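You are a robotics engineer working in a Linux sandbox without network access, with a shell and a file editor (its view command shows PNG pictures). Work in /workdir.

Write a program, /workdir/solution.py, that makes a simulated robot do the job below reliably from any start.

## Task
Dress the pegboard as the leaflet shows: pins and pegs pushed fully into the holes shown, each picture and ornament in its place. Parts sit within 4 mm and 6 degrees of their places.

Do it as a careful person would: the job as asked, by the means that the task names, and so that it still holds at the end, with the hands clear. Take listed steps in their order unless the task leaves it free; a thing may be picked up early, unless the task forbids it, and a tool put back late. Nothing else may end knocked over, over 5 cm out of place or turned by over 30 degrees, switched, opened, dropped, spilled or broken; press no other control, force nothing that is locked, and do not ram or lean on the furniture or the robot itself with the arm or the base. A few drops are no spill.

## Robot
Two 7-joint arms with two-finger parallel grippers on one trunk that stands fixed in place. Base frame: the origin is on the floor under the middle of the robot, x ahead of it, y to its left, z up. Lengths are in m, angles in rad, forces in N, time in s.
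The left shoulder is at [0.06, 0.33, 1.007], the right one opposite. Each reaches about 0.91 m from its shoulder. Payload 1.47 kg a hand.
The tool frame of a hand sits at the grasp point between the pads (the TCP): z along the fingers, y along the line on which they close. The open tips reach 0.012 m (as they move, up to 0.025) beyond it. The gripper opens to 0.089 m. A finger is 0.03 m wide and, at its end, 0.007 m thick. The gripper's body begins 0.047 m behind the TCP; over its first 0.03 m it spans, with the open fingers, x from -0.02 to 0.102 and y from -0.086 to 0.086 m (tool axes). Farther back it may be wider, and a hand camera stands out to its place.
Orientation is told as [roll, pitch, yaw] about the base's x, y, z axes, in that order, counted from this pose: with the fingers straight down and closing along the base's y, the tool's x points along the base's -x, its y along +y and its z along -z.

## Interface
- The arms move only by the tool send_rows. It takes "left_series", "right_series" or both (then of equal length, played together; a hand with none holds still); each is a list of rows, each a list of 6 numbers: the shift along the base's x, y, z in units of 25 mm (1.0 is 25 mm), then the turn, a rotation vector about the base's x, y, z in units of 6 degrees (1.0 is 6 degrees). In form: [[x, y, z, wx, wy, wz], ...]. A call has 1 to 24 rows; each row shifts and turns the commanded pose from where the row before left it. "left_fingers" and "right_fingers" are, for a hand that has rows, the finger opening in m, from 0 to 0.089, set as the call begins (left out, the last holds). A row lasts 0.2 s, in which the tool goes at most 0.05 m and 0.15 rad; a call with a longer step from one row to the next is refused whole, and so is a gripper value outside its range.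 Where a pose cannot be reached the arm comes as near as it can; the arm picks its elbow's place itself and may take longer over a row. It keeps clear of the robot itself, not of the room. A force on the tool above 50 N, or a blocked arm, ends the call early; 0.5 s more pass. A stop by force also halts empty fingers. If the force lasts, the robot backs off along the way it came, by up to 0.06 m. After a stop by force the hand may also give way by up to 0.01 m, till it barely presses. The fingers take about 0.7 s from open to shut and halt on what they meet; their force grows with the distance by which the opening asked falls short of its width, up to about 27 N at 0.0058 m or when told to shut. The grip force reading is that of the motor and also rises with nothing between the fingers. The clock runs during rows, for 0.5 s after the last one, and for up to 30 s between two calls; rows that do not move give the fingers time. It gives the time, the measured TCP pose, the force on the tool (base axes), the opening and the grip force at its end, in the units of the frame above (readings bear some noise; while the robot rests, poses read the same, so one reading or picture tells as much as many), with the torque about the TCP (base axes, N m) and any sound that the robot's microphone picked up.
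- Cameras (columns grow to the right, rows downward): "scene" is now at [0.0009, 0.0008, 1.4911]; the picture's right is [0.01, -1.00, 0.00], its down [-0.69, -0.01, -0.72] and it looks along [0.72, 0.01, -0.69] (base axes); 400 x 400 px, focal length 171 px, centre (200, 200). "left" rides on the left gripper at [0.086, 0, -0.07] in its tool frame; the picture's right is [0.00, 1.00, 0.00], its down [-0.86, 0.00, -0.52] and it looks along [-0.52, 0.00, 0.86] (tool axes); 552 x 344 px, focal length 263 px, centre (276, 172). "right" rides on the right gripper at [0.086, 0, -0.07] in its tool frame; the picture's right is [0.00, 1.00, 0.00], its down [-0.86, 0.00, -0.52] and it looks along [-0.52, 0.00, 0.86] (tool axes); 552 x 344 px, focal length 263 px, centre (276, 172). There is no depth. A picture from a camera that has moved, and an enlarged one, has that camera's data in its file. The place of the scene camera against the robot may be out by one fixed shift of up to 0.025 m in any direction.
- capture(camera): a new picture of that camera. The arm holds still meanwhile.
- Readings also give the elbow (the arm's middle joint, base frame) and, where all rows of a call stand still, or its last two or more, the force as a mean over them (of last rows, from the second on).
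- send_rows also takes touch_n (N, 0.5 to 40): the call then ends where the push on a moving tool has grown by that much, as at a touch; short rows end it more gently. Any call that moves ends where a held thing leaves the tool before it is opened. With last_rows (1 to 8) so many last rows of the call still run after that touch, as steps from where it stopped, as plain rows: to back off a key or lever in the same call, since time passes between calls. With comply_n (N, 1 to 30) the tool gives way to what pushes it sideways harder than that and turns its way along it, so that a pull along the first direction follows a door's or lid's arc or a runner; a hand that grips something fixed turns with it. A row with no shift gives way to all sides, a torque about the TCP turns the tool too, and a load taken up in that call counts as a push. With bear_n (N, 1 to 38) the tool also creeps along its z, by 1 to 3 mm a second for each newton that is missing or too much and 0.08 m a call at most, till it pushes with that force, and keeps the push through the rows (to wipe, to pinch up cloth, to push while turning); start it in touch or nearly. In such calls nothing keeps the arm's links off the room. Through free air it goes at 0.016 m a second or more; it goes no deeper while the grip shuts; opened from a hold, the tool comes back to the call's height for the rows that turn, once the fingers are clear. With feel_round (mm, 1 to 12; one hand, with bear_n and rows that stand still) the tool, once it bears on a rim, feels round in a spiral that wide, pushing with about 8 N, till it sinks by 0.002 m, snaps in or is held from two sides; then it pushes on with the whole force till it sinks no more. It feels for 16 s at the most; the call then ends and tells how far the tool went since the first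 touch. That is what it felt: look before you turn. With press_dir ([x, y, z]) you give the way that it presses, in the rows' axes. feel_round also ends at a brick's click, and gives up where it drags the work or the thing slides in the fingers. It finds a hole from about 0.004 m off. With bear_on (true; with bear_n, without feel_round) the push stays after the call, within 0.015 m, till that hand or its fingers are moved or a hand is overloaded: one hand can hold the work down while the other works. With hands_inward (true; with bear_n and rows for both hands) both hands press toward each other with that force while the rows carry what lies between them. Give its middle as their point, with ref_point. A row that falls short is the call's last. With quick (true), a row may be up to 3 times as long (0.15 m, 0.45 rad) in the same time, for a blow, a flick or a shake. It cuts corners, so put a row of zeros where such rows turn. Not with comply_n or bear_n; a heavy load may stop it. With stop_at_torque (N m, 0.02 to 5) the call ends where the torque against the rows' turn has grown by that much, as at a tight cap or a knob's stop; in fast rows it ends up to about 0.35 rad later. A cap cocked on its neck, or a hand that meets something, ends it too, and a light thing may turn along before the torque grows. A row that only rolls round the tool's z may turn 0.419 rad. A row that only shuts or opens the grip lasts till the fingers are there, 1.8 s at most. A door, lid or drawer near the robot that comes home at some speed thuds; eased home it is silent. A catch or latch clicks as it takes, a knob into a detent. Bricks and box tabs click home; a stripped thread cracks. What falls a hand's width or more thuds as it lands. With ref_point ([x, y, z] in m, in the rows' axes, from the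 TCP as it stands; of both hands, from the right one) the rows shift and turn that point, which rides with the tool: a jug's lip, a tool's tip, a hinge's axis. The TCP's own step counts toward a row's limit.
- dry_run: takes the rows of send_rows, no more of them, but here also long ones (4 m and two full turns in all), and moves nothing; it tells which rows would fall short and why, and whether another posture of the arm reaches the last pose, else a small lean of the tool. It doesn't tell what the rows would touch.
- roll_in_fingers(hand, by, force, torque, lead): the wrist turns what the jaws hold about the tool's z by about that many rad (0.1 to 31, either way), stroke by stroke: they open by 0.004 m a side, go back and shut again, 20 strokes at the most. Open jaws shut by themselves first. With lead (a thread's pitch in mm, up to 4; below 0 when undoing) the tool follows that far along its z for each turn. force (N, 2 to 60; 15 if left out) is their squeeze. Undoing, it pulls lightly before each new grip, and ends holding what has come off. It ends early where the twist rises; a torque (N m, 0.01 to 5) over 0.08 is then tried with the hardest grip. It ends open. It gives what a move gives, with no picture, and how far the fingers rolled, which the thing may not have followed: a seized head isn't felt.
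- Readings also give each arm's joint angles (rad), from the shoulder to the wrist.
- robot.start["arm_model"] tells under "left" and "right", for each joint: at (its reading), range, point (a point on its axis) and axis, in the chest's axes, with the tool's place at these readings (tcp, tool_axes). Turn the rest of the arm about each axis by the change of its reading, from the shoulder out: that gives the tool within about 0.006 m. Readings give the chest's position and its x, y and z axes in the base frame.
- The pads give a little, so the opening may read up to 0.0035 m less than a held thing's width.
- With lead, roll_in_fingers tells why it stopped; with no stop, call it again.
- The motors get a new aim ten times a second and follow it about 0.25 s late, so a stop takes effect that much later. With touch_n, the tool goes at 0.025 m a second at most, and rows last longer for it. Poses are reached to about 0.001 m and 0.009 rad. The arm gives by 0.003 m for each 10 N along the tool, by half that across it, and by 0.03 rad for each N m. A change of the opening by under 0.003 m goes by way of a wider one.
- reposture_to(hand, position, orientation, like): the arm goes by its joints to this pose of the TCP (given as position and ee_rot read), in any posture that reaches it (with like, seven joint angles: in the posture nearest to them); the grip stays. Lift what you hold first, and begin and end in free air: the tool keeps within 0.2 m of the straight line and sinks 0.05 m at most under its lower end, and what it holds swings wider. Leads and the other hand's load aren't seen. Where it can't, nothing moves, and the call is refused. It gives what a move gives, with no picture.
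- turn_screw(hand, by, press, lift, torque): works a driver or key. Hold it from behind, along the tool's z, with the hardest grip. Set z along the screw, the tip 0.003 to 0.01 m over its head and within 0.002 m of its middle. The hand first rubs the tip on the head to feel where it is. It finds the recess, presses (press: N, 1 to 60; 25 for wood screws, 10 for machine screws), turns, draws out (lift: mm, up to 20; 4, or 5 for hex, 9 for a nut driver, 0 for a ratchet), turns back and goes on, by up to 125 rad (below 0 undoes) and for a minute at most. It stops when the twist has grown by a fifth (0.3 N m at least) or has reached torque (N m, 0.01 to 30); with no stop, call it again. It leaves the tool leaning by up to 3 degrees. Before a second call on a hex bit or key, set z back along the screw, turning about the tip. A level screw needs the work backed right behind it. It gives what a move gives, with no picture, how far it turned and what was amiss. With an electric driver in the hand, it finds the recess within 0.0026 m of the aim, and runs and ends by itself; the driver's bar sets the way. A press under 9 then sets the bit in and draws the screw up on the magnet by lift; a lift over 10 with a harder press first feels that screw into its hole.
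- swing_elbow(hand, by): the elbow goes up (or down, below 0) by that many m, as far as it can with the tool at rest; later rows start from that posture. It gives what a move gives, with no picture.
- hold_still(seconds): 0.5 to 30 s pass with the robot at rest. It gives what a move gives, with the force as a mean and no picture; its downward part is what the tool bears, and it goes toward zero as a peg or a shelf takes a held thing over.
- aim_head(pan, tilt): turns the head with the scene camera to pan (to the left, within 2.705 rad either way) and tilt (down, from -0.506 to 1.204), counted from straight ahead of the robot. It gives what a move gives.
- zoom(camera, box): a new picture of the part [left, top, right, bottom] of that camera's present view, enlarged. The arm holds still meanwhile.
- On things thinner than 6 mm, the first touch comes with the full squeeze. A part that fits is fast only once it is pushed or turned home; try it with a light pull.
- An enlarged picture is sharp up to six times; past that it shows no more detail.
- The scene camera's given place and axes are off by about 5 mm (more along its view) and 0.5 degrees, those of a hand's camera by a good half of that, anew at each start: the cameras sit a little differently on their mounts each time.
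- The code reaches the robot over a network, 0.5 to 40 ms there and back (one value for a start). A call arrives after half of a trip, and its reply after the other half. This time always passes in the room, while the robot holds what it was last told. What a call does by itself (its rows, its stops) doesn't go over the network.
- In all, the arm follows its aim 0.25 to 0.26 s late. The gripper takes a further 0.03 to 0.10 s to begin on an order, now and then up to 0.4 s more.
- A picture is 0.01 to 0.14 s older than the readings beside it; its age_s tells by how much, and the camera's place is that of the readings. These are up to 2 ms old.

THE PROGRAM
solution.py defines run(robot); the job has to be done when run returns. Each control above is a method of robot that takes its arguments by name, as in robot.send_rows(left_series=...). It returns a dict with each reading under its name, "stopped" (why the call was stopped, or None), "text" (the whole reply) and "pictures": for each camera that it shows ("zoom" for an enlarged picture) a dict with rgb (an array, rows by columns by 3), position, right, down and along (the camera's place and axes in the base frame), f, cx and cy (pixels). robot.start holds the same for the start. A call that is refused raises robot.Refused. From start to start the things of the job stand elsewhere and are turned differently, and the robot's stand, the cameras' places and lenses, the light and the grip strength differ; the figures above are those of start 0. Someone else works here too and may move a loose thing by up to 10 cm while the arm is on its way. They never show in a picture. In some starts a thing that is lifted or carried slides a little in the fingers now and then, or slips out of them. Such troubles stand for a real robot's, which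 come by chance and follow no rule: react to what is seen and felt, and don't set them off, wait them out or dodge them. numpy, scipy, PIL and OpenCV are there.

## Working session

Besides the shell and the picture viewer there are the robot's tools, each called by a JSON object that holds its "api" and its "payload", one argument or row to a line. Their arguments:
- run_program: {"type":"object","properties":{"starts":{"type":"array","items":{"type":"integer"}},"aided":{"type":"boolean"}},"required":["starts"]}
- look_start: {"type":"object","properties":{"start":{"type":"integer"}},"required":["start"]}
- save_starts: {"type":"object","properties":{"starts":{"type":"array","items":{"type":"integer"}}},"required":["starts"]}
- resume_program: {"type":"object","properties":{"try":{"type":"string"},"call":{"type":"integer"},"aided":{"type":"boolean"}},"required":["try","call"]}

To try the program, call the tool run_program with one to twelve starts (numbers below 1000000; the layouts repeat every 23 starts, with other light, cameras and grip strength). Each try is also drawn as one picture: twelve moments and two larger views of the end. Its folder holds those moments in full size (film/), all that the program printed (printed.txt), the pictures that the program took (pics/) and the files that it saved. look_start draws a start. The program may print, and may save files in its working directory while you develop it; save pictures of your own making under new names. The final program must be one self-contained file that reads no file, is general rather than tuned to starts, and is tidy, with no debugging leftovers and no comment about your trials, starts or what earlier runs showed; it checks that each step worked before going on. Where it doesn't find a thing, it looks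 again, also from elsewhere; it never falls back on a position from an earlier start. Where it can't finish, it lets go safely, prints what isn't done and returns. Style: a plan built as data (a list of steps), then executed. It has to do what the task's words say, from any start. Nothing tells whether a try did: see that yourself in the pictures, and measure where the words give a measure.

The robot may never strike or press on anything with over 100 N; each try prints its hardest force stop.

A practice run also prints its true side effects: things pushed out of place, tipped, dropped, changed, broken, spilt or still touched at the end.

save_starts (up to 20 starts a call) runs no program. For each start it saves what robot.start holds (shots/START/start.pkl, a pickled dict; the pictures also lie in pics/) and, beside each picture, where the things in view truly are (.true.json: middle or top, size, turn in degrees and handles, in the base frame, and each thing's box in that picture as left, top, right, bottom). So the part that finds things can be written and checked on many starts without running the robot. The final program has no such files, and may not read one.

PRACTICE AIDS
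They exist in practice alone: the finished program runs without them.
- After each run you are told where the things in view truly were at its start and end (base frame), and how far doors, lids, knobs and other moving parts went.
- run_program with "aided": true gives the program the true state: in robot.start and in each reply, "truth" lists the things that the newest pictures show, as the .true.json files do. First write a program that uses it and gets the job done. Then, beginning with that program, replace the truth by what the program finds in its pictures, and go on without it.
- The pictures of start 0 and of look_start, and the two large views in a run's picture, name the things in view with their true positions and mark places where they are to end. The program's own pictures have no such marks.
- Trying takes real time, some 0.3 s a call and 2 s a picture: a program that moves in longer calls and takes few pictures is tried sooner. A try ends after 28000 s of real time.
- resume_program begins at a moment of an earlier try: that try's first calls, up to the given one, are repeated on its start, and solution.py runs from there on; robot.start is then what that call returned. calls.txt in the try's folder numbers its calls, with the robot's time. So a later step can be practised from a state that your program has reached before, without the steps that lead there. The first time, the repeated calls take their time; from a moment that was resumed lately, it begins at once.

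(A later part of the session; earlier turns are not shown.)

View /workdir/v/a.png

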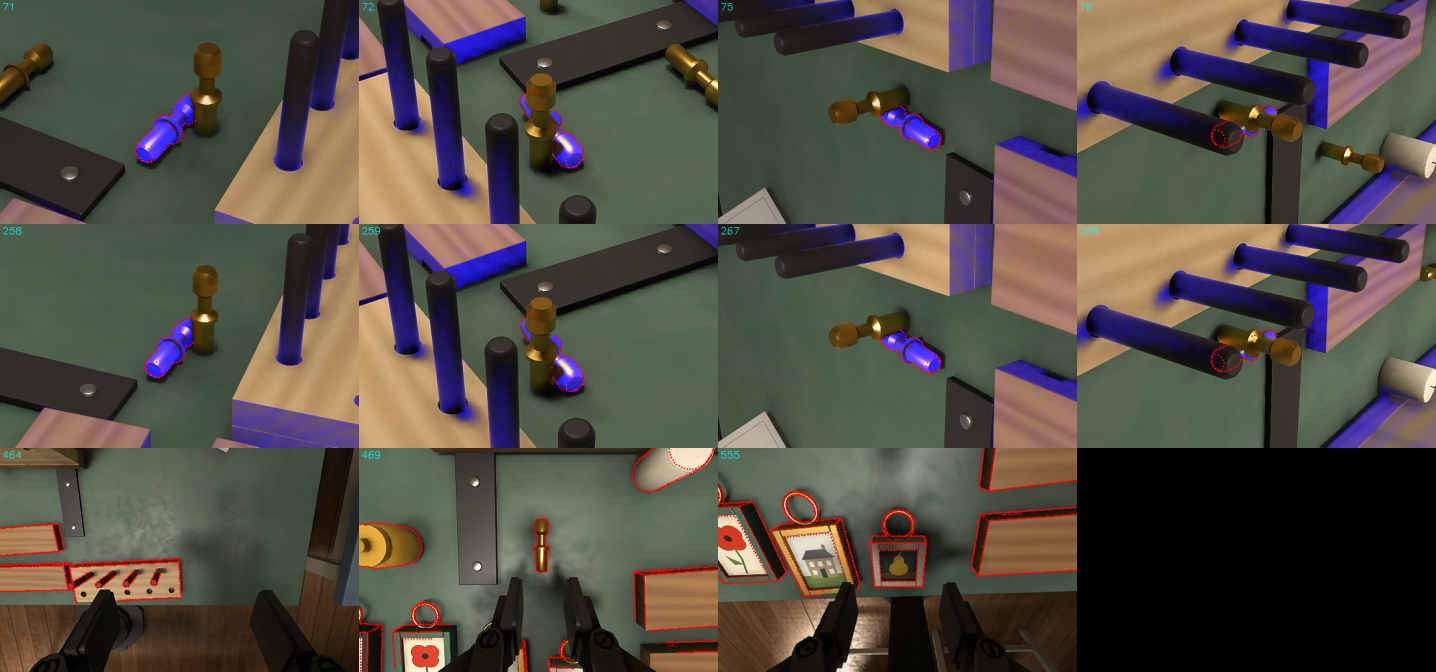

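```bash
cd /workdir && wc -l src/*.py && cat src/a_head.py src/b_shapes.py
```

```text
   146 src/a_head.py
   169 src/b_kin.py
   248 src/b_shapes.py
   128 src/c_view.py
   367 src/c_zfit.py
   231 src/d_arm.py
   216 src/e_eyes.py
   415 src/e_job.py
   250 src/e_plan.py
    10 src/f_run.py
    38 src/x_base.py
    59 src/x_collect.py
    45 src/x_drop.py
    43 src/x_kin.py
    71 src/z_dev.py
  2436 total
"""Dress the pegboard as the leaflet shows.

The hands calibrate their cameras on the board's holes and survey the table. Then the steps of PLAN are
done in the leaflet's order: each part is measured from close by, picked up, measured again in the fingers,
fitted by feel and checked by sight.
"""
import contextlib
import functools
import itertools
from collections import Counter, namedtuple
from dataclasses import dataclass, field

import cv2
import numpy as np
from scipy.optimize import least_squares
from scipy.sparse.csgraph import dijkstra
from scipy.spatial.distance import cdist
from scipy.spatial.transform import Rotation

# ---------------------------------------------------------------------------------------------- the plan
# Board frame: the origin is the middle hole of the top row; x goes into the board, y to the left, z up.
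# A step's y and z are those of its hole, or its middle and its row of pegs. The order within a stage is free.

Step = namedtuple("Step", "stage action kind y z")
COLUMN, ROW, SHELF_THICKNESS = 0.065, 0.070, 0.018


def hole(column, row):
    return (3 - column) * COLUMN, -row * ROW


PLAN = [
    Step(1, "push in", "pin", *hole(6, 2)),
    Step(1, "push in", "pin", *hole(4, 2)),
    Step(1, "push in", "pin", *hole(3, 1)),
    Step(1, "push in", "pin", *hole(2, 0)),
    Step(1, "push in", "pin", *hole(0, 0)),
    Step(2, "hang", "pear", *hole(3, 1)),
    Step(2, "hang", "house", *hole(2, 0)),
    Step(2, "hang", "fern", *hole(0, 0)),
    Step(2, "hang", "boat", *hole(4, 2)),
    Step(2, "hang", "poppy", *hole(6, 2)),
    Step(3, "push in", "peg", *hole(6, 1)),
    Step(3, "push in", "peg", *hole(4, 1)),
    Step(3, "push in", "peg", *hole(2, 3)),
    Step(3, "push in", "peg", *hole(0, 3)),
    Step(4, "lay on", "shelf", *hole(1, 3)),
    Step(4, "lay on", "shelf", *hole(5, 1)),
    Step(5, "stand", "vase", 0.175, -3 * ROW),
    Step(5, "stand", "candle", 0.085, -3 * ROW),
    Step(5, "stand", "cactus", -0.085, -ROW),
    Step(5, "stand", "jar", -0.175, -ROW),
]

HOLES = np.array([(0.0, *hole(column, row)) for row in range(4) for column in range(7)])
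HOLE_RADIUS, HOLE_DEPTH = 0.0062, 0.022
BOARD_SIDE, FOOT_HEIGHT = 0.232, 0.006
TABLE_BELOW_TOP_ROW, TABLE_FRONT, TABLE_REAR, TABLE_SIDE = 0.305, -0.3, 0.14, 0.7
HANDS = ("left", "right")
X, Y, Z = np.eye(3)
AROUND = np.array([X, Y, Z, -X, -Y, -Z])


class Setback(Exception):
    """A step did not go as planned and has to be begun again."""


class NoWay(Setback):
    """A move cannot be planned or is refused."""


# ---------------------------------------------------------------------------------------------- geometry

def unit(v):
    return v / np.linalg.norm(v, axis=-1, keepdims=True)


def wrap(angle):
    return (angle + np.pi) % (2 * np.pi) - np.pi


def turn(vector):
    return Rotation.from_rotvec(vector).as_matrix()


def turn_of(matrix):
    return Rotation.from_matrix(matrix).as_rotvec()


def about(axis, angle):
    """Rotation matrices about the axis 0, 1 or 2, for one angle or an array of them."""
    angle = np.asarray(angle, float)
    i, j = (axis + 1) % 3, (axis + 2) % 3
    m = np.zeros(angle.shape + (3, 3))
    m[..., axis, axis] = 1
    m[..., i, i] = m[..., j, j] = np.cos(angle)
    m[..., j, i] = np.sin(angle)
    m[..., i, j] = -m[..., j, i]
    return m


class Pose:
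    """A rigid transform; `a @ b` chains two and `a(points)` maps points."""

    def __init__(self, p=(0, 0, 0), R=np.eye(3)):
        self.p, self.R = np.array(p, float), np.array(R, float)

    def __matmul__(self, other):
        return Pose(self(other.p), self.R @ other.R)

    def __call__(self, points):
        return np.asarray(points, float) @ self.R.T + self.p

    @property
    def inv(self):
        return Pose(-self.p @ self.R, self.R.T)

    def shifted(self, by):
        return Pose(self.p + by, self.R)

    def towards(self, other, share):
        return Pose(self.p + share * (other.p - self.p), turn(share * turn_of(other.R @ self.R.T)) @ self.R)

    def gap(self, other):
        """Distance and angle to another pose."""
        return np.linalg.norm(other.p - self.p), np.linalg.norm(turn_of(other.R @ self.R.T))


def small_pose(six):
    return Pose(six[:3], turn(six[3:6]))


FINGERS_DOWN = np.diag([-1.0, 1.0, -1.0])


def from_angles(angles):
    return Rotation.from_euler("xyz", angles).as_matrix() @ FINGERS_DOWN


def to_angles(R):
    m = R @ FINGERS_DOWN
    yaw = np.arctan2(m[1, 0], m[0, 0])
    m = about(2, -yaw) @ m
    return [float(np.arctan2(-m[1, 2], m[1, 1])), float(np.arctan2(-m[2, 0], m[0, 0])), float(yaw)]


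# ---------------------------------------------------------------------------------------------- the parts
# Round parts have their axis along z and their foot at the origin. Pictures and shelves have the board's
# axes when they are in place. Measures in this section are in millimetres.

MM = 0.001
Grasp = namedtuple("Grasp", "pose width cost")  # the tool's pose in the part's frame
AWKWARD = 3  # grasps that cost this much serve only to move a part, not to fit it
Rest = namedtuple("Rest", "pose turns usual")  # a way to lie on the table, and how many yaws differ in looks
Spot = namedtuple("Spot", "point colour facing")  # facing is None inside a part of one colour


@dataclass
class Shape:
    bodies: list  # convex sets of vertices; their union has the part's silhouette
    faces: list  # flat outlines that show as edges, counter-clockwise from outside
    solids: list
    spots: list
    rests: list
    twins: list = field(default_factory=lambda: [Pose()])  # moves that leave the part as it was
    grasps: list = field(default_factory=list)
    is_round: bool = False
    look_alikes: tuple = (np.eye(3),)  # turns about the middle that only a close look tells apart

    def __post_init__(self):
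        self.vertices = np.vstack(self.bodies)
        self.middle = (self.vertices.min(0) + self.vertices.max(0)) / 2
        balls = []
        for pose, half, _ in self.solids:
            counts = np.ceil(half / max(half.min(), 0.008) - 0.01).astype(int)
            axes = [(2 * np.arange(n) + 1 - n) * h / n for n, h in zip(counts, half)]
            centres = pose(np.stack(np.meshgrid(*axes), -1).reshape(-1, 3))
            balls += [(*centre, 1.2 * (half / counts).max()) for centre in centres]
        self.balls = np.array(balls)
        self.flips = [Pose(self.middle, turning) @ Pose(-self.middle) for turning in self.look_alikes]


def circle(z, radius, count=24):
    angles = np.arange(count) * 2 * np.pi / count
    return np.c_[radius * np.cos(angles), radius * np.sin(angles), np.full(count, z)] * MM


def rectangle(half_x, half_y, z):
    return np.array([(half_x, half_y, z), (-half_x, half_y, z), (-half_x, -half_y, z), (half_x, -half_y, z)]) * MM


def box_faces(half_x, half_y, half_z):
    return [rectangle(*halves) @ (turning @ flip).T for flip in (np.eye(3), about(0, np.pi)) for halves, turning in (
        ((half_x, half_y, half_z), np.eye(3)), ((half_z, half_y, half_x), about(1, np.pi / 2)),
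        ((half_x, half_z, half_y), about(0, np.pi / 2)))]


def box(*half):
    return Pose(), np.array(half) * MM, False


def cylinder(bottom, top, radius):
    return Pose((0, 0, (bottom + top) / 2 * MM)), np.array([radius, radius, (top - bottom) / 2]) * MM, True


def spots(colour, points, facing=None):
    return [Spot(np.array(point, float) * MM, colour, facing) for point in points]


def ring_spots(colour, heights, radius):
    return spots(colour, np.vstack([circle(z, radius, 6) for z in heights]) / MM)


def rest(turning, height, turns, usual=False):
    return Rest(Pose((0, 0, height * MM), turning), turns, usual)


def grasp(point, approach, camera_side, width, depth, cost, aside=0):
    """The fingertips go `depth` beyond `point` along `approach`; the point is `aside` from the pads' middle."""
    axes = np.c_[camera_side, np.cross(approach, camera_side), approach]
    tcp = np.array(point) * MM + (depth * MM - tip_depth(width * MM)) * approach - aside * MM * camera_side
    return Grasp(Pose(tcp, axes), width * MM, cost)


def leaning_grasps(height, width, options):
    """Grasps of a round part at a height, for each (lean from its axis in degrees, depth, cost)."""
    return [grasp((0, 0, height), about(1, lean) @ -Z, about(1, lean) @ X, width, depth, cost)
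            for degrees, depth, cost in options for lean in np.radians(sorted({degrees, -degrees}))]


def corner_grasps(height, width, leans):
    """Grasps of a lying rod with a corner of the pads, for leans from its axis in degrees."""
    return [grasp((0, 0, height), about(1, lean) @ -Z, about(1, lean) @ X, width, 3.2, AWKWARD + 1,
                  -11 * np.sign(np.sin(2 * lean))) for degrees in leans for lean in np.radians([degrees, -degrees])]


def end_grasps(length):
    """Grasps of a lying rod by its two ends."""
    return [grasp((0, 0, length / 2), X, side * Y, length, 3.2, AWKWARD + 0.5 * bool(aside), aside)
            for side in (1, -1) for aside in (0, 11, -11)]


def round_shape(runs, solids, spots, grasps, lying, twins=(Pose(),), usual=False):
    """A turned part from convex runs of (height, radius); `lying` is its (tilt, height) on its side."""
    return Shape([np.vstack([circle(*point) for point in run]) for run in runs],
                 [circle(*runs[0][0])[::-1], circle(*runs[-1][-1])], solids, spots,
                 [rest(np.eye(3), 0, 1, True), rest(about(1, np.radians(lying[0])), lying[1], 36, usual)],
                 [Pose(R=about(2, k * np.pi / 8)) @ twin for twin in twins for k in range(16)], grasps, True,
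                 (np.eye(3), about(0, np.pi)))


def pin_shape():
    grasps = leaning_grasps(45.5, 14, [(0, 14, 0), (15, 13, 0.1), (30, 10.5, 0.3), (45, 8.3, 0.6), (60, 7, 1),
                                       (78, 3.4, 2)])
    grasps += leaning_grasps(5, 12, [(90, 4.8, 1)])
    grasps += end_grasps(53) + corner_grasps(45, 14, (45, 65)) + corner_grasps(9, 12, (115, 135))
    return round_shape([[(0, 5), (1.2, 6), (22, 6)], [(22, 8), (24.5, 8), (27, 4)], [(27, 4), (37, 4)],
                        [(37, 4), (40, 7), (50, 7), (53, 5)]], [cylinder(0, 22, 6), cylinder(22, 53, 7.5)],
                       spots("brass", [(0, 0, z) for z in (3, 8, 13, 18, 23, 28, 33, 38, 43, 47, 51)])
                       + ring_spots("not brass", (10, 32), 13), grasps, (88, 7), usual=True)


def peg_shape():
    grasps = leaning_grasps(62, 12, [(0, 14, 0)])
    grasps += leaning_grasps(72, 12, [(0, 14, 0.3), (15, 13, 0.4), (30, 12, 0.5), (45, 11, 0.7), (60, 10, 1)])
    grasps += leaning_grasps(66, 12, [(85, 3.3, 2), (90, 4.6, 2)])
    grasps += end_grasps(84) + corner_grasps(66, 12, (45, 65))
    return round_shape([[(0, 5), (1.2, 6), (82.8, 6), (84, 5)]], [cylinder(0, 84, 6)],
                       spots("coal", [(0, 0, z) for z in range(22, 84, 6)]) + ring_spots("not coal", (50,), 13),
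                       grasps, (90, 6), (Pose(), Pose((0, 0, 84 * MM), about(0, np.pi))))


def ornament_shape(runs, solids, spots, height, width, lying):
    options = [(55, 11, 0), (40, 11, 0.2), (70, 11, 0.3), (25, 11, 0.6), (60, 6, 0.8), (90, 8, 1), (0, 12, 1)]
    return round_shape(runs, solids, spots, leaning_grasps(height, width, options), lying)


def picture_shape(width, height, frame, *painting):
    y, z = width / 2, height / 2
    ring = Pose((0, 0, (z + 13.3) * MM), about(1, np.pi / 2))
    wire = circle(0, 13.3, 20)
    section = np.vstack([AROUND, unit(np.array(list(itertools.product((1, -1), repeat=3))))]) * 1.4 * MM
    faces = box_faces(8, y, z)
    marks, shares = spots("brass", ring(wire[2::4]) / MM), (-0.85, -0.3, 0.3, 0.85)
    for side in (1, -1):
        marks += spots(frame, [(8 * side, way * (y - 3.5), share * z) for way in (1, -1) for share in shares], side * X)
        marks += spots(frame, [(8 * side, share * y, way * (z - 3.5)) for way in (1, -1) for share in (-0.35, 0.35)], side * X)
        marks += spots(frame, [(x, side * y, share * z) for x in (-4, 4) for share in shares], side * Y)
        marks += spots(frame, [(x, share * y, side * z) for x in (-4, 4) for share in (-0.8, 0.8)], side * Z)
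        marks += spots("card", [(8, side * (y - 12), share * (z - 12)) for share in (-1, -0.3, 0.3, 1)], X)
    for colour, points in painting:
        marks += spots(colour, [(-6, side * across, up) for across, up in points for side in (1, -1)], -X)
    grasps = [grasp((0, 0, up), about(1, lean) @ X, about(1, lean) @ Z * side, width,
                    (5.5 - 15 * abs(np.sin(lean))) / np.cos(lean), cost + 3 * abs(lean) + (side < 0))
              for up, cost in ((z - 20, 0), (z - 12, 0.2), (0, 0.3)) for lean in (0, 0.15, -0.15, 0.3, 0.45)
              for side in (1, -1)]
    grasps += [grasp((0, 0, up), X, side * Z, width, 1, 1.5 + (side < 0)) for up in (z - 20, 0) for side in (1, -1)]
    grasps += [grasp((0, 0, up), about(1, lean) @ -X, about(1, lean) @ Z * side, width, depth, AWKWARD + abs(lean))
               for up in (12 - z, z - 12) for lean, depth in ((0, 5.5), (0.4, 0), (-0.4, 0)) for side in (1, -1)]
    grasps += [grasp(-half * way, way, side * np.cross(way, X), 16, 12, AWKWARD + 1)
               for half, way in ((y, Y), (y, -Y), (z, Z)) for side in (1, -1)]
    rests = [rest(about(1, np.pi / 2), 8, 72, True), rest(about(1, -np.pi / 2), 8, 72), rest(np.eye(3), z, 36),
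             rest(about(0, np.pi / 2), y, 36)]
    shape = Shape([np.vstack(faces)] + [ring(np.vstack([a + section, b + section]))
                                        for a, b in zip(wire, np.roll(wire, 1, 0))],
                  faces + [rectangle(z - 7, y - 7, 8) @ about(1, side * np.pi / 2).T for side in (1, -1)],
                  [box(8, y, z), (ring, np.array([14.7, 14.7, 1.5]) * MM, True)], marks, rests, grasps=grasps)
    shape.ring = ring.p
    return shape


def shelf_shape():
    grasps = [grasp((0, along, 0), side * Z, camera * Y, 56, 6, 0.1) for along in (52, -52) for side in (1, -1)
              for camera in (1, -1)]
    grasps += [grasp((-28, along, 0), X, camera * Y, 18, 24, abs(along) / 50) for along in (0, 20, -20, 38, -38)
               for camera in (1, -1)]
    faces = box_faces(28, 90, 9)
    grooves = [rectangle(28, 7.5, 9) @ about(0, np.pi).T + (0, y * MM, 0) for y in (65, -65)]
    grooves += [rectangle(3, 7.5, 28) @ about(1, side * np.pi / 2).T + (0, y * MM, -6 * MM) for y in (65, -65)
                for side in (1, -1)]
    inside = [(x, y, 0) for x in (-22, 0, 22) for y in (-84, -50, -17, 17, 50, 84)]
    around = [(x, y, 0) for x in (-40, 40) for y in (-70, 0, 70)] + [(0, 102, 0), (0, -102, 0)]
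    return Shape([np.vstack(faces)], faces + grooves, [box(28, 90, 9)], spots("oak", inside) + spots("not oak", around),
                 [rest(np.eye(3), 9, 72, True), rest(about(1, np.pi), 9, 72), rest(about(1, np.pi / 2), 28, 72)],
                 [Pose(), Pose(R=about(2, np.pi))], grasps, look_alikes=(np.eye(3), about(1, np.pi)))


def block_shape():
    faces = box_faces(40, 115, 14)
    inside = [(x, y, 12) for x in (-35, 0, 35) for y in (-109, -72, -24, 24, 72, 109)]
    around = [(x, y, 12) for x in (-50, 50) for y in (-90, 0, 90)] + [(0, 123, 12), (0, -123, 12)]
    return Shape([np.vstack(faces)], faces, [box(40, 115, 14)], spots("beech", inside) + spots("not beech", around),
                 [rest(np.eye(3), 14, 72, True)])


SHAPES = {
    "block": block_shape(),
    "shelf": shelf_shape(),
    "boat": picture_shape(58, 76, "red", ("sky", [(16, 12), (16, 3), (6, 27)]), ("blue", [(5, -26), (16, -22)])),
    "house": picture_shape(58, 76, "gold", ("pale", [(15, 25), (5, 26), (18, 15)]), ("lawn", [(6, -26), (16, -25)])),
    "poppy": picture_shape(58, 76, "green", ("cream", [(17, 26), (18, -8), (17, -26)]), ("scarlet", [(8, 5), (7, 15)])),
    "fern": picture_shape(58, 76, "black", ("cream", [(16, 26), (17, 14), (18, 2), (17, -26), (6, -27)])),
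    "pear": picture_shape(50, 50, "white", ("slate", [(13, 12), (14, 3)]), ("yellow", [(3, -2), (4, -8)])),
    "vase": ornament_shape([[(0, 12.2), (8, 17.4), (21, 19), (38, 13.8), (50, 8)], [(50, 8), (60, 9.4)]],
                           [cylinder(0, 38, 19), cylinder(38, 60, 12)],
                           ring_spots("blue", (10, 22), 13) + ring_spots("blue", (48,), 5), 22, 38, (100, 17)),
    "candle": ornament_shape([[(0, 17.8), (46, 17.8)], [(48.5, 0.5), (53.5, 0.5)], [(46, 17.8), (48.5, 16.5)]],
                             [cylinder(0, 54, 18)], ring_spots("wax", (6, 24, 43), 13)
                             + ring_spots("not wax", (4, 24, 44), 32), 30, 35.5, (90, 17.8)),
    "cactus": ornament_shape([[(0, 14), (26, 17.7)], [(26, 19.5), (32, 19.5)],
                              [(32, 12), (41, 15.3), (51, 14.5), (58, 7.5), (60, 1)]],
                             [cylinder(0, 32, 19.5), cylinder(32, 60, 15)],
                             ring_spots("clay", (8, 18), 13) + ring_spots("leaf", (47,), 8), 27, 39, (80, 18.5)),
    "jar": ornament_shape([[(0, 17.5), (3.5, 20), (33, 20), (39, 16)], [(39, 17.3), (43, 17.3), (45.5, 4)],
                           [(45.5, 4), (49, 5.6), (52, 3.2)]], [cylinder(0, 52, 20.2)],
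                          ring_spots("ochre", (6, 22, 38), 14), 26, 40.2, (90, 20)),
    "peg": peg_shape(),
    "pin": pin_shape(),
}
SOCKETS = {"peg": [np.array([22, y, -2]) * MM for y in (-72, -24, 24, 72)],
           "pin": [np.array([-22, y, -2]) * MM for y in (-96, -48, 0, 48, 96)]}
STOCK = Counter(["block"] + [step.kind for step in PLAN])


@dataclass(eq=False)
class Part:
    kind: str
    pose: Pose
    step: Step = None  # set once the part is in its place

    @property
    def shape(self):
        return SHAPES[self.kind]

    @property
    def middle(self):
        return self.pose(self.shape.middle)

    @property
    def has_toppled(self):
        return self.shape.is_round and self.pose.R[2, 2] < 0.9

    def miss(self, pose):
        """The farthest that any point of the part is from where it would be at another pose."""
        return np.linalg.norm(pose(self.shape.vertices) - self.pose(self.shape.vertices), axis=1).max()

    def is_at(self, pose):
        """Whether the part would look much the same at another pose."""
        return any(self.miss(pose @ twin) < 0.006 for twin in self.shape.twins)

    def solids(self):
        return [(self.pose @ pose, half, is_round) for pose, half, is_round in self.shape.solids]
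```

```bash
cd /workdir && cat src/c_view.py
```

```text
# ---------------------------------------------------------------------------------------------- pictures

def stated_pose(picture):
    axes = np.array([picture["right"], picture["down"], picture["along"]], float).T
    return Pose(picture["position"], Rotation.from_matrix(axes).as_matrix())


class View:
    """A picture with its camera's place: what carries the camera, and how the camera sits on it."""

    def __init__(self, camera, picture, carrier, mounts, opening=None):
        self.camera, self.carrier, self.mounts = camera, carrier, mounts
        self.rgb = np.ascontiguousarray(picture["rgb"])
        self.f, self.centre = picture["f"], np.array([picture["cx"], picture["cy"]]) - 0.5
        self.size = np.array(self.rgb.shape[1::-1])
        self.clear = np.ones(self.rgb.shape[:2], np.float32)
        if opening is not None:
            for side in (1, -1):
                self.blank(self.clear, [carrier(finger_corners(opening) * (1, side, 1))], 2)

    @property
    def pose(self):
        return self.carrier @ self.mounts[self.camera]

    def project(self, points, pose=None):
        local = (pose or self.pose).inv(points)
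        return self.centre + self.f * local[..., :2] / np.maximum(local[..., 2:], 1e-3)

    def inside(self, pixels, border=2):
        return ((pixels >= border) & (pixels <= self.size - 1 - border)).all(-1)

    def scale(self, point):
        """Pixels per metre at a point."""
        return self.f / max(self.pose.inv(point)[2], 1e-3)

    def blank(self, image, bodies, margin):
        """Set an image to zero where convex bodies show."""
        for body in bodies:
            hull = cv2.convexHull(np.rint(self.project(body)).clip(-9999, 9999).astype(np.int32))
            cv2.fillConvexPoly(image, hull, 0)
            cv2.polylines(image, [hull], True, 0, margin)


def sample(image, pixels):
    """Bilinear values of an image at an array of (column, row) places; 0 outside."""
    places = pixels.reshape(len(pixels), -1, 2).clip(-9999, 9999).astype(np.float32)
    return cv2.remap(image, places, None, cv2.INTER_LINEAR).reshape(pixels.shape[:-1] + image.shape[2:])


# ---------------------------------------------------------------------------------------------- the board

def board_pose(x, y, z, yaw):
    return Pose((x, y, z), about(2, yaw))


def search_board(view, spans, step):
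    """The board pose, among a grid of x, y, z and yaw spans, whose holes fall on the most dark spots."""
    radius = HOLE_RADIUS * view.scale(np.mean(spans[:3], axis=1))
    light = np.log(view.rgb[..., 0].astype(np.float32) + 10)
    size = int(5 * radius) | 1
    closed = cv2.morphologyEx(cv2.GaussianBlur(light, (0, 0), 0.3 * radius), cv2.MORPH_CLOSE, np.ones((size, size)))
    spots = cv2.GaussianBlur(light, (0, 0), 2.0 * radius) - cv2.GaussianBlur(light, (0, 0), 0.7 * radius)
    spots = np.clip(spots, -0.1, 0.1) * (closed - light > -0.1)
    xs, ys, zs = [np.arange(low, high + 1e-9, pitch) for (low, high), pitch in zip(spans, (3 * step, step, step))]
    places = np.stack(np.meshgrid(xs, ys, zs), -1).reshape(-1, 3)
    best = (-np.inf, None)
    for yaw in np.arange(spans[3][0], spans[3][1] + 1e-9, 0.04):
        total = np.zeros(len(places))
        for offset in HOLES @ about(2, yaw).T:
            column, row = np.rint(view.project(places + offset)).astype(int).T
            total += spots[row.clip(0, view.size[1] - 1), column.clip(0, view.size[0] - 1)]
        best = max(best, (total.max(), (*places[total.argmax()], yaw)), key=lambda pair: pair[0])
    return board_pose(*best[1]), best[0] / (0.1 * len(HOLES))


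def measure_holes(view, board, play):
    """Indices and picture places of the holes that show a clean rim within `play` of where they should."""
    light = view.rgb[..., :2].astype(np.float32).mean(2)
    angles = np.linspace(0, 2 * np.pi, 24, endpoint=False)
    rays = np.stack([0 * angles, np.cos(angles), np.sin(angles)], 1)
    radii = np.linspace(0.4, 1.7, 40) * HOLE_RADIUS
    offsets = np.linspace(-play, play, 15)
    shifts = np.stack(np.meshgrid([0], offsets, offsets), -1).reshape(-1, 3)
    indices, places = [], []
    for index, centre in enumerate(HOLES):
        if not view.inside(view.project(board(centre + (play + 2 * HOLE_RADIUS) * rays))).all():
            continue
        inner, outer = [sample(light, view.project(board(centre + shifts[:, None] + share * HOLE_RADIUS * rays)))
                        for share in (0.6, 1.5)]
        centre = centre + shifts[np.argmax(np.sort(outer, 1)[:, 3] - inner.mean(1))]
        for _ in range(2):
            profile = sample(light, view.project(board(centre + rays[:, None] * radii[:, None])))
            wood, dark = profile[:, -6:].mean(1), profile[:, 5:11].mean(1)
            share = ((wood[:, None] - profile) / np.maximum(wood - dark, 1)[:, None]).clip(0, 1)
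            rim = radii[8] + (share[:, 8:].sum(1) - 0.5) * (radii[1] - radii[0])
            clean = (dark < 0.8 * wood) & (abs(wood / np.median(wood).clip(1) - 1) < 0.2)
            if clean.sum() < 17:
                break
            terms = np.c_[rays[clean, 1:], np.ones(clean.sum())]
            fit = np.linalg.lstsq(terms, rim[clean], rcond=None)[0]
            centre = centre + (0, *fit[:2])
        else:
            if abs(fit[2] - HOLE_RADIUS) < 0.001 and np.std(terms @ fit - rim[clean]) < 0.0005:
                indices.append(index)
                places.append(view.project(board(centre)))
    return np.array(indices, int), np.reshape(places, (-1, 2))


def calibrate(sightings, board, mounts):
    """Board pose and camera mounts that fit all (view, hole indices, picture places) best."""
    spread = np.concatenate([[0.02] * 3 + [0.01] * 3 if camera == "scene" else [0.003] * 3 + [0.006] * 3
                             for camera in mounts])

    def unpack(x):
        return board_pose(*x[:4]), {camera: mount @ small_pose(x[4 + 6 * i:])
                                    for i, (camera, mount) in enumerate(mounts.items())}

    def misses(x):
        pose, moved = unpack(x)
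        errors = [(view.project(pose(HOLES[indices]), view.carrier @ moved[view.camera]) - places).ravel()
                  / (0.6 if view.camera == "scene" else 0.25) for view, indices, places in sightings]
        return np.concatenate(errors + [x[4:] / spread])

    start = np.r_[board.p, turn_of(board.R)[2], 0 * spread]
    fit = least_squares(misses, start, loss="soft_l1", x_scale=0.001)
    return *unpack(fit.x), np.median(abs(fit.fun))
```

```bash
cd /workdir && cat src/c_zfit.py
```

```text
# ---------------------------------------------------------------------------------------------- measuring a part

def along_polygon(corners, pixels, spacing):
    """Points at even steps round a polygon as it shows in a picture, and the picture's normals there."""
    sides = np.roll(pixels, -1, 0) - pixels
    lengths = np.linalg.norm(sides, axis=1) + 1e-9
    ends = np.cumsum(lengths)
    steps = np.arange(spacing / 2, ends[-1], spacing)
    side = np.searchsorted(ends, steps)
    share = 1 - (ends[side] - steps) / lengths[side]
    points = corners[side] + share[:, None] * (np.roll(corners, -1, 0) - corners)[side]
    return points, (sides[:, ::-1] * (1, -1) / lengths[:, None])[side]


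def outline(shape, pose, view, room):
    """Points of a part (base frame) that should show as edges, with their normals in the picture."""
    spacing = max(0.0015 * view.scale(pose(shape.middle)), 3)
    hulls = []
    for body in shape.bodies:
        pixels = view.project(pose(body))
        order = cv2.convexHull(pixels.astype(np.float32), returnPoints=False).ravel()
        hulls.append((pose(body[order]), pixels[order]))
    points, normals = map(np.vstack, zip(*[along_polygon(*hull, spacing) for hull in hulls]))
    beside, covered = view.project(points) + normals, np.zeros(len(points), bool)
    for _, pixels in hulls:
        outward = (np.roll(pixels, -1, 0) - pixels)[:, ::-1] * (1, -1)
        covered |= (beside @ outward.T <= (pixels * outward).sum(1)).all(1)
    found, eye = [(points[~covered], normals[~covered])], view.pose.p
    for face in map(pose, shape.faces):
        if unit(np.cross(face[1] - face[0], face[2] - face[1])) @ unit(eye - face[0]) > 0.1:
            found.append(along_polygon(face, view.project(face), 1.5 * spacing))
    points, normals = map(np.vstack, zip(*found))
    shown = sample(view.clear, view.project(points)) > 0.99 if len(points) else np.zeros(0, bool)
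    points, normals = points[shown], normals[shown]
    if len(points):
        rays = points[:, None] + unit(eye - points)[:, None] * np.geomspace(0.002, 0.09, 12)[:, None]
        shown = room.distance(rays).min(1) > -0.0003
        points, normals = points[shown], normals[shown]
    return points, normals


def edges_near(view, pixels, normals, reach):
    """Offsets (pixels) and strengths (0 to 1) of the clearest edges across each outline point."""
    offsets = np.arange(-reach - 3, reach + 4)
    places = (pixels[:, None, None] + normals[:, None, None] * offsets[:, None, None]
              + (normals[:, ::-1] * (1, -1))[:, None, None] * np.array([-1.5, 0, 1.5])[:, None])
    colours = sample(view.rgb.astype(np.float32), places.clip(0, view.size - 1)).mean(2)
    change = (2 * (colours[:, 3:-1] - colours[:, 1:-3]) + colours[:, 4:] - colours[:, :-4]) / 3
    level = colours[:, 2:-2].mean(2) + 25
    slope = np.hypot(change.mean(2), 2.5 * change.std(2))
    before, here, after = slope[:, :-2], slope[:, 1:-1], slope[:, 2:]
    contrast = here / level[:, 1:-1] * ((here > before) & (here >= after))
    exact = offsets[3:-3] + (after - before) / (2 * np.maximum(2 * here - before - after, 1e-6))
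    best = np.argsort(-contrast, axis=1)[:, :5]
    contrast = np.take_along_axis(contrast, best, 1)
    return np.take_along_axis(exact, best, 1).clip(-reach, reach), contrast ** 2 / (contrast ** 2 + 0.08 ** 2)


def freedom(shifts=(), turns=()):
    """Ways in which a part may have moved: rows of (shift, turn about its middle), each at its full extent."""
    return np.array([np.r_[shift, 0, 0, 0] for shift in shifts] + [np.r_[0, 0, 0, axis] for axis in turns])


def fit_edges(shape, pose, views, ways, room, spans=(1, 0.4, 0.15)):
    """The pose within `ways` whose outline lies best on edges, and the share of the outline that does.

    The search narrows down by `spans`, shares of the ways' extent, and ends with least squares.
    """
    middle, random = pose(shape.middle), np.random.default_rng(0)
    radius = np.linalg.norm(shape.vertices - shape.middle, axis=1).max()
    extent = np.max(np.linalg.norm(ways[:, :3], axis=1) + radius * np.linalg.norm(ways[:, 3:], axis=1))

    def moved(amounts):
        shift = amounts @ ways
        return Pose(middle + shift[:3], turn(shift[3:])) @ pose.shifted(-middle)

    amounts, share = np.zeros(len(ways)), 0.0
    for span in (*spans, 0, 0):
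        rates, offsets, strengths, widths = [], [], [], []
        for view in views:
            points, normals = outline(shape, moved(amounts), view, room)
            if len(points):
                pixels, scale = view.project(points), view.scale(middle)
                motion = ways[:, None, :3] + np.cross(ways[:, None, 3:], points - middle)
                rates.append(((view.project(points + 1e-3 * motion) - pixels) * normals).sum(2).T / 1e-3)
                offset, strength = edges_near(view, pixels, normals, int(span * extent * scale) + 6)
                offsets.append(offset)
                strengths.append(strength)
                widths.append(np.full((len(points), 1), np.hypot(0.9, max(span * extent / 10, 0.0003) * scale)))
        if sum(map(len, rates)) < 12:
            return pose, 0.0
        rates, offsets, strengths, widths = map(np.vstack, (rates, offsets, strengths, widths))
        if span:
            some = random.permutation(len(rates))[:200]
            best = np.zeros((1, len(ways)))
            for spread in (1, 0.35, 0.15):
                count = min(12 ** len(ways), 1500)
                steps = random.uniform(-spread * span, spread * span, (count, len(ways)))
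                trials = np.vstack([best, best[np.arange(count) % len(best)] + steps])
                misses = ((offsets[some] - (trials @ rates[some].T)[..., None]) / widths[some]).astype(np.float32)
                support = (strengths[some] / (1 + misses ** 2)).max(2).mean(1)
                best = trials[np.argsort(0.03 * ((amounts + trials) ** 2).sum(1) - support)[:12]]
            amounts = amounts + best[0]
            continue
        change = np.zeros(len(ways))
        for _ in range(4):
            support = strengths * np.exp(-0.5 * ((offsets - (rates @ change)[:, None]) / widths) ** 2)
            weights = support.max(1) / widths[:, 0] ** 2 * min(1, 40 / len(rates))
            aims = offsets[np.arange(len(rates)), support.argmax(1)]
            change = np.linalg.solve(rates.T * weights @ rates + 4 * np.eye(len(ways)),
                                     rates.T * weights @ aims - 4 * amounts)
        amounts, share = amounts + change, support.max(1).mean()
    return moved(amounts), share


def measure(shape, pose, views, ways, room):
    """Like fit_edges, but a fit close by counts unless one farther off is clearly better."""
    near, far = [fit_edges(shape, pose, views, ways, room, spans) for spans in ((0.15,), (1, 0.4, 0.15))]
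    return far if far[1] > near[1] + 0.07 else near


# ---------------------------------------------------------------------------------------------- finding the parts

# Logarithms of red/green, blue/green and brightness, less those of the table; then the spread of brightness.
COLOURS = {
    "table": (0, 0, -0.05, 0.4), "beech": (0.36, -0.15, 0.42, 0.35), "oak": (0.44, -0.2, 0.3, 0.25),
    "card": (0.45, -0.18, 0.36, 0.25),
    "brass": (0.4, -0.85, -0.3, 0.9), "gold": (0.39, -0.55, 0.25, 0.35), "ochre": (0.43, -0.8, 0.05, 0.4),
    "yellow": (0.33, -0.9, 0.45, 0.3), "black": (0.24, 0.09, -0.4, 0.3), "coal": (0.31, -0.08, -0.95, 0.35), "slate": (0.08, 0.16, -0.2, 0.35),
    "white": (0.2, 0.12, 0.92, 0.2), "cream": (0.22, 0.05, 0.82, 0.2), "pale": (0.18, 0.1, 0.8, 0.25),
    "wax": (0.24, 0.03, 0.6, 0.35), "sky": (0.1, 0.2, 0.76, 0.2), "blue": (-0.16, 0.38, -0.2, 0.4),
    "red": (0.87, 0.03, -0.05, 0.3), "scarlet": (1.3, -0.22, -0.1, 0.3), "clay": (0.77, -0.4, -0.7, 0.6),
    "green": (-0.12, -0.05, -0.03, 0.25), "lawn": (0, -0.43, 0.15, 0.25), "leaf": (-0.12, -0.42, -0.15, 0.3),
}
CELL = 0.002


def tones(view, table):
    """A picture as colour ratios and brightness relative to the table."""
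    light = np.log(cv2.GaussianBlur(view.rgb, (0, 0), 0.7).astype(np.float32) + 6)
    image = np.dstack([light[..., 0] - light[..., 1], light[..., 2] - light[..., 1], light.mean(2)])
    grid = np.mgrid[TABLE_FRONT:0:0.005, -TABLE_SIDE:TABLE_SIDE:0.005, :1].reshape(3, -1).T
    pixels = view.project(table(grid))
    shown = sample(view.clear, pixels) > 0.99
    if shown.sum() < 20:
        return image
    seen = sample(image, pixels[shown])
    return image - np.median(seen[seen[:, 0] <= np.percentile(seen[:, 0], 50)], axis=0)


def likeness(image, colour):
    """How like a colour each pixel of an image of tones is, from 0 to 1."""
    *mean, spread = COLOURS[colour]
    spreads = np.array([0.06 + 0.17 * abs(mean[0]), 0.06 + 0.27 * abs(mean[1]), spread], np.float32)
    distance = (((image - np.float32(mean)) / spreads) ** 2).sum(-1)
    return 1 / (1 + (distance / 5) ** 3)


class Survey:
    """What several views show on the table, told by colours and then by edges.

    It looks for parts that lie as usual in front of the board, or flat beside it (rear), or anyhow (stacked).
    """

    MARGIN = 70

    def __init__(self, views, board, known, ruled_out=(), rear=False, stacked=False):
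        self.views, self.table, self.fixtures = views, board @ Pose((0, 0, -TABLE_BELOW_TOP_ROW)), fixtures(board)
        self.known, self.ruled_out, self.rear, self.stacked = list(known), list(ruled_out), rear, stacked
        self.tones = [tones(view, self.table) for view in views]
        near, far = (-0.02, TABLE_REAR) if rear else (TABLE_FRONT, 0)
        self.xs = np.arange(near - self.MARGIN * CELL, far + self.MARGIN * CELL, CELL)
        self.ys = np.arange(-TABLE_SIDE - self.MARGIN * CELL, TABLE_SIDE + self.MARGIN * CELL, CELL)
        self.sought, self.maps, self.counts, self.layers = None, {}, {}, {}
        self.random = np.random.default_rng(0)

    @property
    def room(self):
        return Room(self.fixtures + [solid for part in self.known for solid in part.solids()])

    def colour_maps(self, colour):
        """For each view, how like a colour its pixels are, leaving out the known parts."""
        if colour not in self.maps:
            self.maps[colour] = [likeness(image, colour) * view.clear for image, view in zip(self.tones, self.views)]
            for part in self.known:
                self.explain(part, colour)
        return self.maps[colour]

    def explain(self, part, colour):
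        """Take a known part out of the maps of a colour that it might be mistaken for, unless things may lie on it."""
        own = [COLOURS[spot.colour][:3] for spot in part.shape.spots if spot.colour in COLOURS]
        if likeness(np.array(own), colour).max() > 0.55:
            bodies = part.shape.bodies[self.stacked and not part.shape.is_round and not part.step:]
            for view, image in zip(self.views, self.maps[colour]):
                view.blank(image, map(part.pose, bodies), 3)
            self.layers = {key: layer for key, layer in self.layers.items() if key[0] != colour}

    def add(self, part):
        self.known.append(part)
        for colour in self.maps:
            self.explain(part, colour)

    def match(self, shape, turnings, middles):
        """How well the colours match a part, for arrays of its axes and of places of its middle."""
        offsets = np.array([spot.point for spot in shape.spots]) - shape.middle
        points, total, count = offsets @ turnings.transpose(0, 2, 1) + middles[:, None], 0, 0
        for index, view in enumerate(self.views):
            pixels, sight = view.project(points), np.einsum("nij,ni->nj", turnings, unit(view.pose.p - middles))
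            for spot, places, shown in zip(shape.spots, pixels.transpose(1, 0, 2), sample(view.clear, pixels).T):
                facing = 1 if spot.facing is None else (1.5 * sight @ spot.facing).clip(0, 1)
                alike = sample(self.colour_maps(spot.colour.removeprefix("not "))[index], places)
                total = total + facing * alike * (1 if spot.colour in COLOURS else -0.4)
                count = count + facing * shown * (spot.colour in COLOURS)
        return total / (count + 1)

    def credit(self, shape, pose, ways):
        """A pose refined by its edges, and how credible it is by these and its colours."""
        room = self.room
        fitted, share = fit_edges(shape, pose, self.views, ways, room)
        match = self.match(shape, np.array([pose.R, fitted.R]), np.array([pose(shape.middle), fitted(shape.middle)]))
        apart = shape.is_round or (room.distance(fitted(shape.balls[:, :3])) > 0).mean() > 0.9
        return match.max() * share * (apart and room.distance(fitted(shape.middle)) > 0.002), fitted

    # -- all over the table, for parts that lie flat

    def from_above(self, images, height):
        """The sum of an image for each view, laid on the cells at a height."""
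        total = 0
        for view, image in zip(self.views, images):
            corner = view.pose.inv @ self.table @ Pose((self.xs[0], self.ys[0], height))
            lens = np.c_[view.f * np.eye(3, 2), [*view.centre, 1]]
            total = total + cv2.warpPerspective(image, lens @ np.c_[CELL * corner.R[:, 1::-1], corner.p],
                                                (len(self.ys), len(self.xs)), flags=cv2.INTER_LINEAR | cv2.WARP_INVERSE_MAP)
        return total

    def layer(self, colour, height):
        """The mean likeness to a colour over the views, for each cell at a height."""
        level, maps = round(height / 0.004), self.colour_maps(colour)
        if level not in self.counts:
            self.counts[level] = np.maximum(self.from_above([view.clear for view in self.views], level * 0.004), 1)
        if (colour, level) not in self.layers:
            self.layers[colour, level] = self.from_above(maps, level * 0.004) / self.counts[level]
        return self.layers[colour, level]

    def scores(self, shape, pose):
        """How well the colours match a part at a pose in the table's frame, shifted to each cell of the table."""
        shown = [spot for spot in shape.spots if spot.facing is None or (pose.R @ spot.facing)[2] > 0.5]
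        total = 0
        for spot in shown:
            x, y, z = pose(spot.point)
            layer = self.layer(spot.colour.removeprefix("not "), max(z, 0))
            layer = layer[self.MARGIN + round(x / CELL):, self.MARGIN + round(y / CELL):]
            total = total + (1 if spot.colour in COLOURS else -0.4) * layer[:len(self.xs) - 2 * self.MARGIN,
                                                                            :len(self.ys) - 2 * self.MARGIN]
        return total / sum(spot.colour in COLOURS for spot in shown)

    def guesses(self, shape, way, rise=0, count=3):
        """The (score, pose) at which the colours best match a part that lies in a given way."""
        centred = way.pose.shifted(rise * Z - way.pose(shape.middle) * (1, 1, 0))
        poses = [Pose(R=about(2, k * 2 * np.pi / way.turns)) @ centred for k in range(way.turns)]
        scores = np.array([self.scores(shape, pose) for pose in poses])
        best, found, room = scores.max(0), [], self.room
        while len(found) < count and best.max() > max(0.25, 0.6 * scores.max()):
            i, j = np.unravel_index(best.argmax(), best.shape)
            pose = self.table @ poses[scores[:, i, j].argmax()].shifted((self.xs[self.MARGIN + i], self.ys[self.MARGIN + j], 0))
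            if room.distance(pose(shape.middle)) > -0.002:
                found.append((best.max(), pose))
            best[max(i - 10, 0):i + 11, max(j - 10, 0):j + 11] = 0
        return found

    def find(self, kind, expected=()):
        """The (credit, part) of a kind that is most credible and not yet known; the credit is 0 if none shows."""
        shape, ruled_out = SHAPES[kind], [place for other, place in self.ruled_out if other == kind]
        if kind != self.sought:
            self.sought, self.maps, self.layers = kind, {}, {}
        if self.stacked:
            guesses = [guess for way in shape.rests for rise in (0, 0.014, 0.028) for guess in self.guesses(shape, way, rise)]
            places = []
            for _, pose in sorted(guesses, key=lambda guess: -guess[0]):
                if all(np.linalg.norm(pose(shape.middle) - other) > 0.025 for other in places + ruled_out):
                    places.append(pose(shape.middle))
            found = [self.search(shape, place) for place in places[:5]]
        else:
            poses = [part.pose @ Pose(socket * (side, 1, 1)) for part in self.known if part.kind == "block"
                     for socket in SOCKETS.get(kind, ()) for side in (1, -1)]
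            poses += [rested(shape, pose, Room(self.fixtures)) for way in shape.rests if way.usual or self.rear
                      for _, pose in self.guesses(shape, way)]
            poses = [pose for pose in [*expected, *poses]
                     if all(np.linalg.norm(pose(shape.middle) - other) > 0.025 for other in ruled_out)]
            found = [(0, Pose())]
            for pose in poses:
                if 0.85 * self.match(shape, pose.R[None], pose(shape.middle)[None])[0] > max(0.25, *(f[0] for f in found)):
                    found.append(self.credit(shape, pose, on_table(shape, pose, 0.005)))
        credit, pose = max(found, key=lambda pair: pair[0], default=(0, Pose()))
        return credit, Part(kind, pose)

    # -- near one place, for parts that lie anyhow

    def search(self, shape, place):
        """The most credible (credit, pose) of a part that lies anyhow near a place."""
        random, corners, count = self.random, shape.vertices[::3 if shape.is_round else 1][:96] - shape.middle, 8000
        spin = about(2, random.uniform(0, 2 * np.pi, count))
        turnings = turn(random.normal(0, 1, (count, 3)) * random.uniform(0, 0.8, (count, 1)) ** 2) @ spin
        turnings = turnings @ np.array([way.pose.R for way in shape.rests])[np.arange(count) % len(shape.rests)]
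        middles = place + random.normal(0, 0.01, (count, 3))
        for spread in 0.8 ** np.arange(12):
            middles[:, 2] = np.maximum(middles[:, 2], self.table.p[2] - (turnings[:, 2] @ corners.T).min(1))
            scores = self.match(shape, turnings, middles).reshape(40, -1)
            best = scores.argmax(1) + np.arange(40) * scores.shape[1]
            poses = [Pose(middles[i], turnings[i]) @ Pose(-shape.middle) for i in best[np.argsort(-scores.max(1))]]
            steps = spread * random.normal(0, 1, (40, 30, 6)) * random.uniform(0, 1, (40, 30, 1)) * (np.arange(30) > 0)[:, None]
            middles = (middles[best, None] + 0.012 * steps[..., :3]).reshape(-1, 3)
            turnings = turn(0.4 * steps[..., 3:].reshape(-1, 3)) @ np.repeat(turnings[best], 30, 0)
        distinct = []
        for pose in poses[:12]:
            if all(np.linalg.norm(pose(shape.middle) - other(shape.middle)) > 0.006
                   or abs(pose.R[:, 2] @ other.R[:, 2]) < 0.95 or not shape.is_round and pose.gap(other)[1] > 0.3
                   for other in distinct):
                distinct.append(pose)
        found = [self.credit(shape, pose @ flip, freedom(0.006 * np.eye(3), 0.15 * np.eye(3)))
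                 for pose in distinct[:3] for flip in shape.flips]
        room, flat = self.room, [settled(shape, pose, self.table.p[2]) for _, pose in found]
        found += [(1.1 * credit, pose) for credit, pose in (self.credit(shape, pose, on_table(shape, pose, 0.006))
                                                            for pose in flat)]
        return max(found, key=lambda pair: pair[0] * sum(len(outline(shape, pair[1], view, room)[0])
                                                         for view in self.views) ** 0.4)


def settled(shape, pose, level):
    """The nearest pose in which a part lies flat on a level surface."""
    up = pose.R[2]
    spin = about(2, np.arctan2(-up[1], -up[0]) * shape.is_round)
    flat = max((spin @ way.pose.R[2] for way in shape.rests), key=up.dot)
    pose = pose @ Pose(shape.middle, turn(np.cross(flat, up))) @ Pose(-shape.middle)
    return pose.shifted((level - pose(shape.vertices)[:, 2].min()) * Z)


def rested(shape, pose, room):
    """A pose raised, if need be, so that the part stands on a foot of the board instead of in it."""
    below = pose(shape.middle) * (1, 1, 0) + Z * (pose(shape.vertices)[:, 2].min() + 0.003)
    return pose.shifted(FOOT_HEIGHT * Z) if room.distance(below) < 0 else pose


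def on_table(shape, pose, play):
    """The ways in which a part can be off while it lies as it does."""
    upright = shape.is_round and abs(pose.R[2, 2]) > 0.9
    radius = np.linalg.norm(shape.vertices - shape.middle, axis=1).max()
    return freedom([play * X, play * Y], [] if upright else [play / radius * Z])


def fixtures(board):
    """The table, the board with the space behind it, its rail and its feet."""
    table = -TABLE_BELOW_TOP_ROW
    boxes = [((0.1, 0, table - 0.1), (0.1 - TABLE_FRONT, 1.5, 0.1)), ((0.3, 0, -0.17), (0.3, BOARD_SIDE, 0.207)),
             ((0, 0, table + 0.012), (0.004, BOARD_SIDE, 0.012))]
    boxes += [((-0.066, y, table + FOOT_HEIGHT / 2), (0.067, 0.02, FOOT_HEIGHT / 2)) for y in (-0.19, 0.19)]
    return [(board @ Pose(centre), np.array(half), False) for centre, half in boxes]


def leaflets(table, parts):
    """The space of the leaflets that lean back on both sides of the board, behind the parts that lie there."""
    places = [table.inv(part.middle) for part in parts]
    fronts = {side: max([0] + [x + 0.035 for x, y, _ in places if side * y > BOARD_SIDE]) for side in (1, -1)}
    return [(table @ Pose((front, 0, 0), about(1, 0.35)) @ Pose((0.3, 0.75 * side, 0.16)), np.array([0.3, 0.75, 0.16]), False)
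            for side, front in fronts.items()]
```

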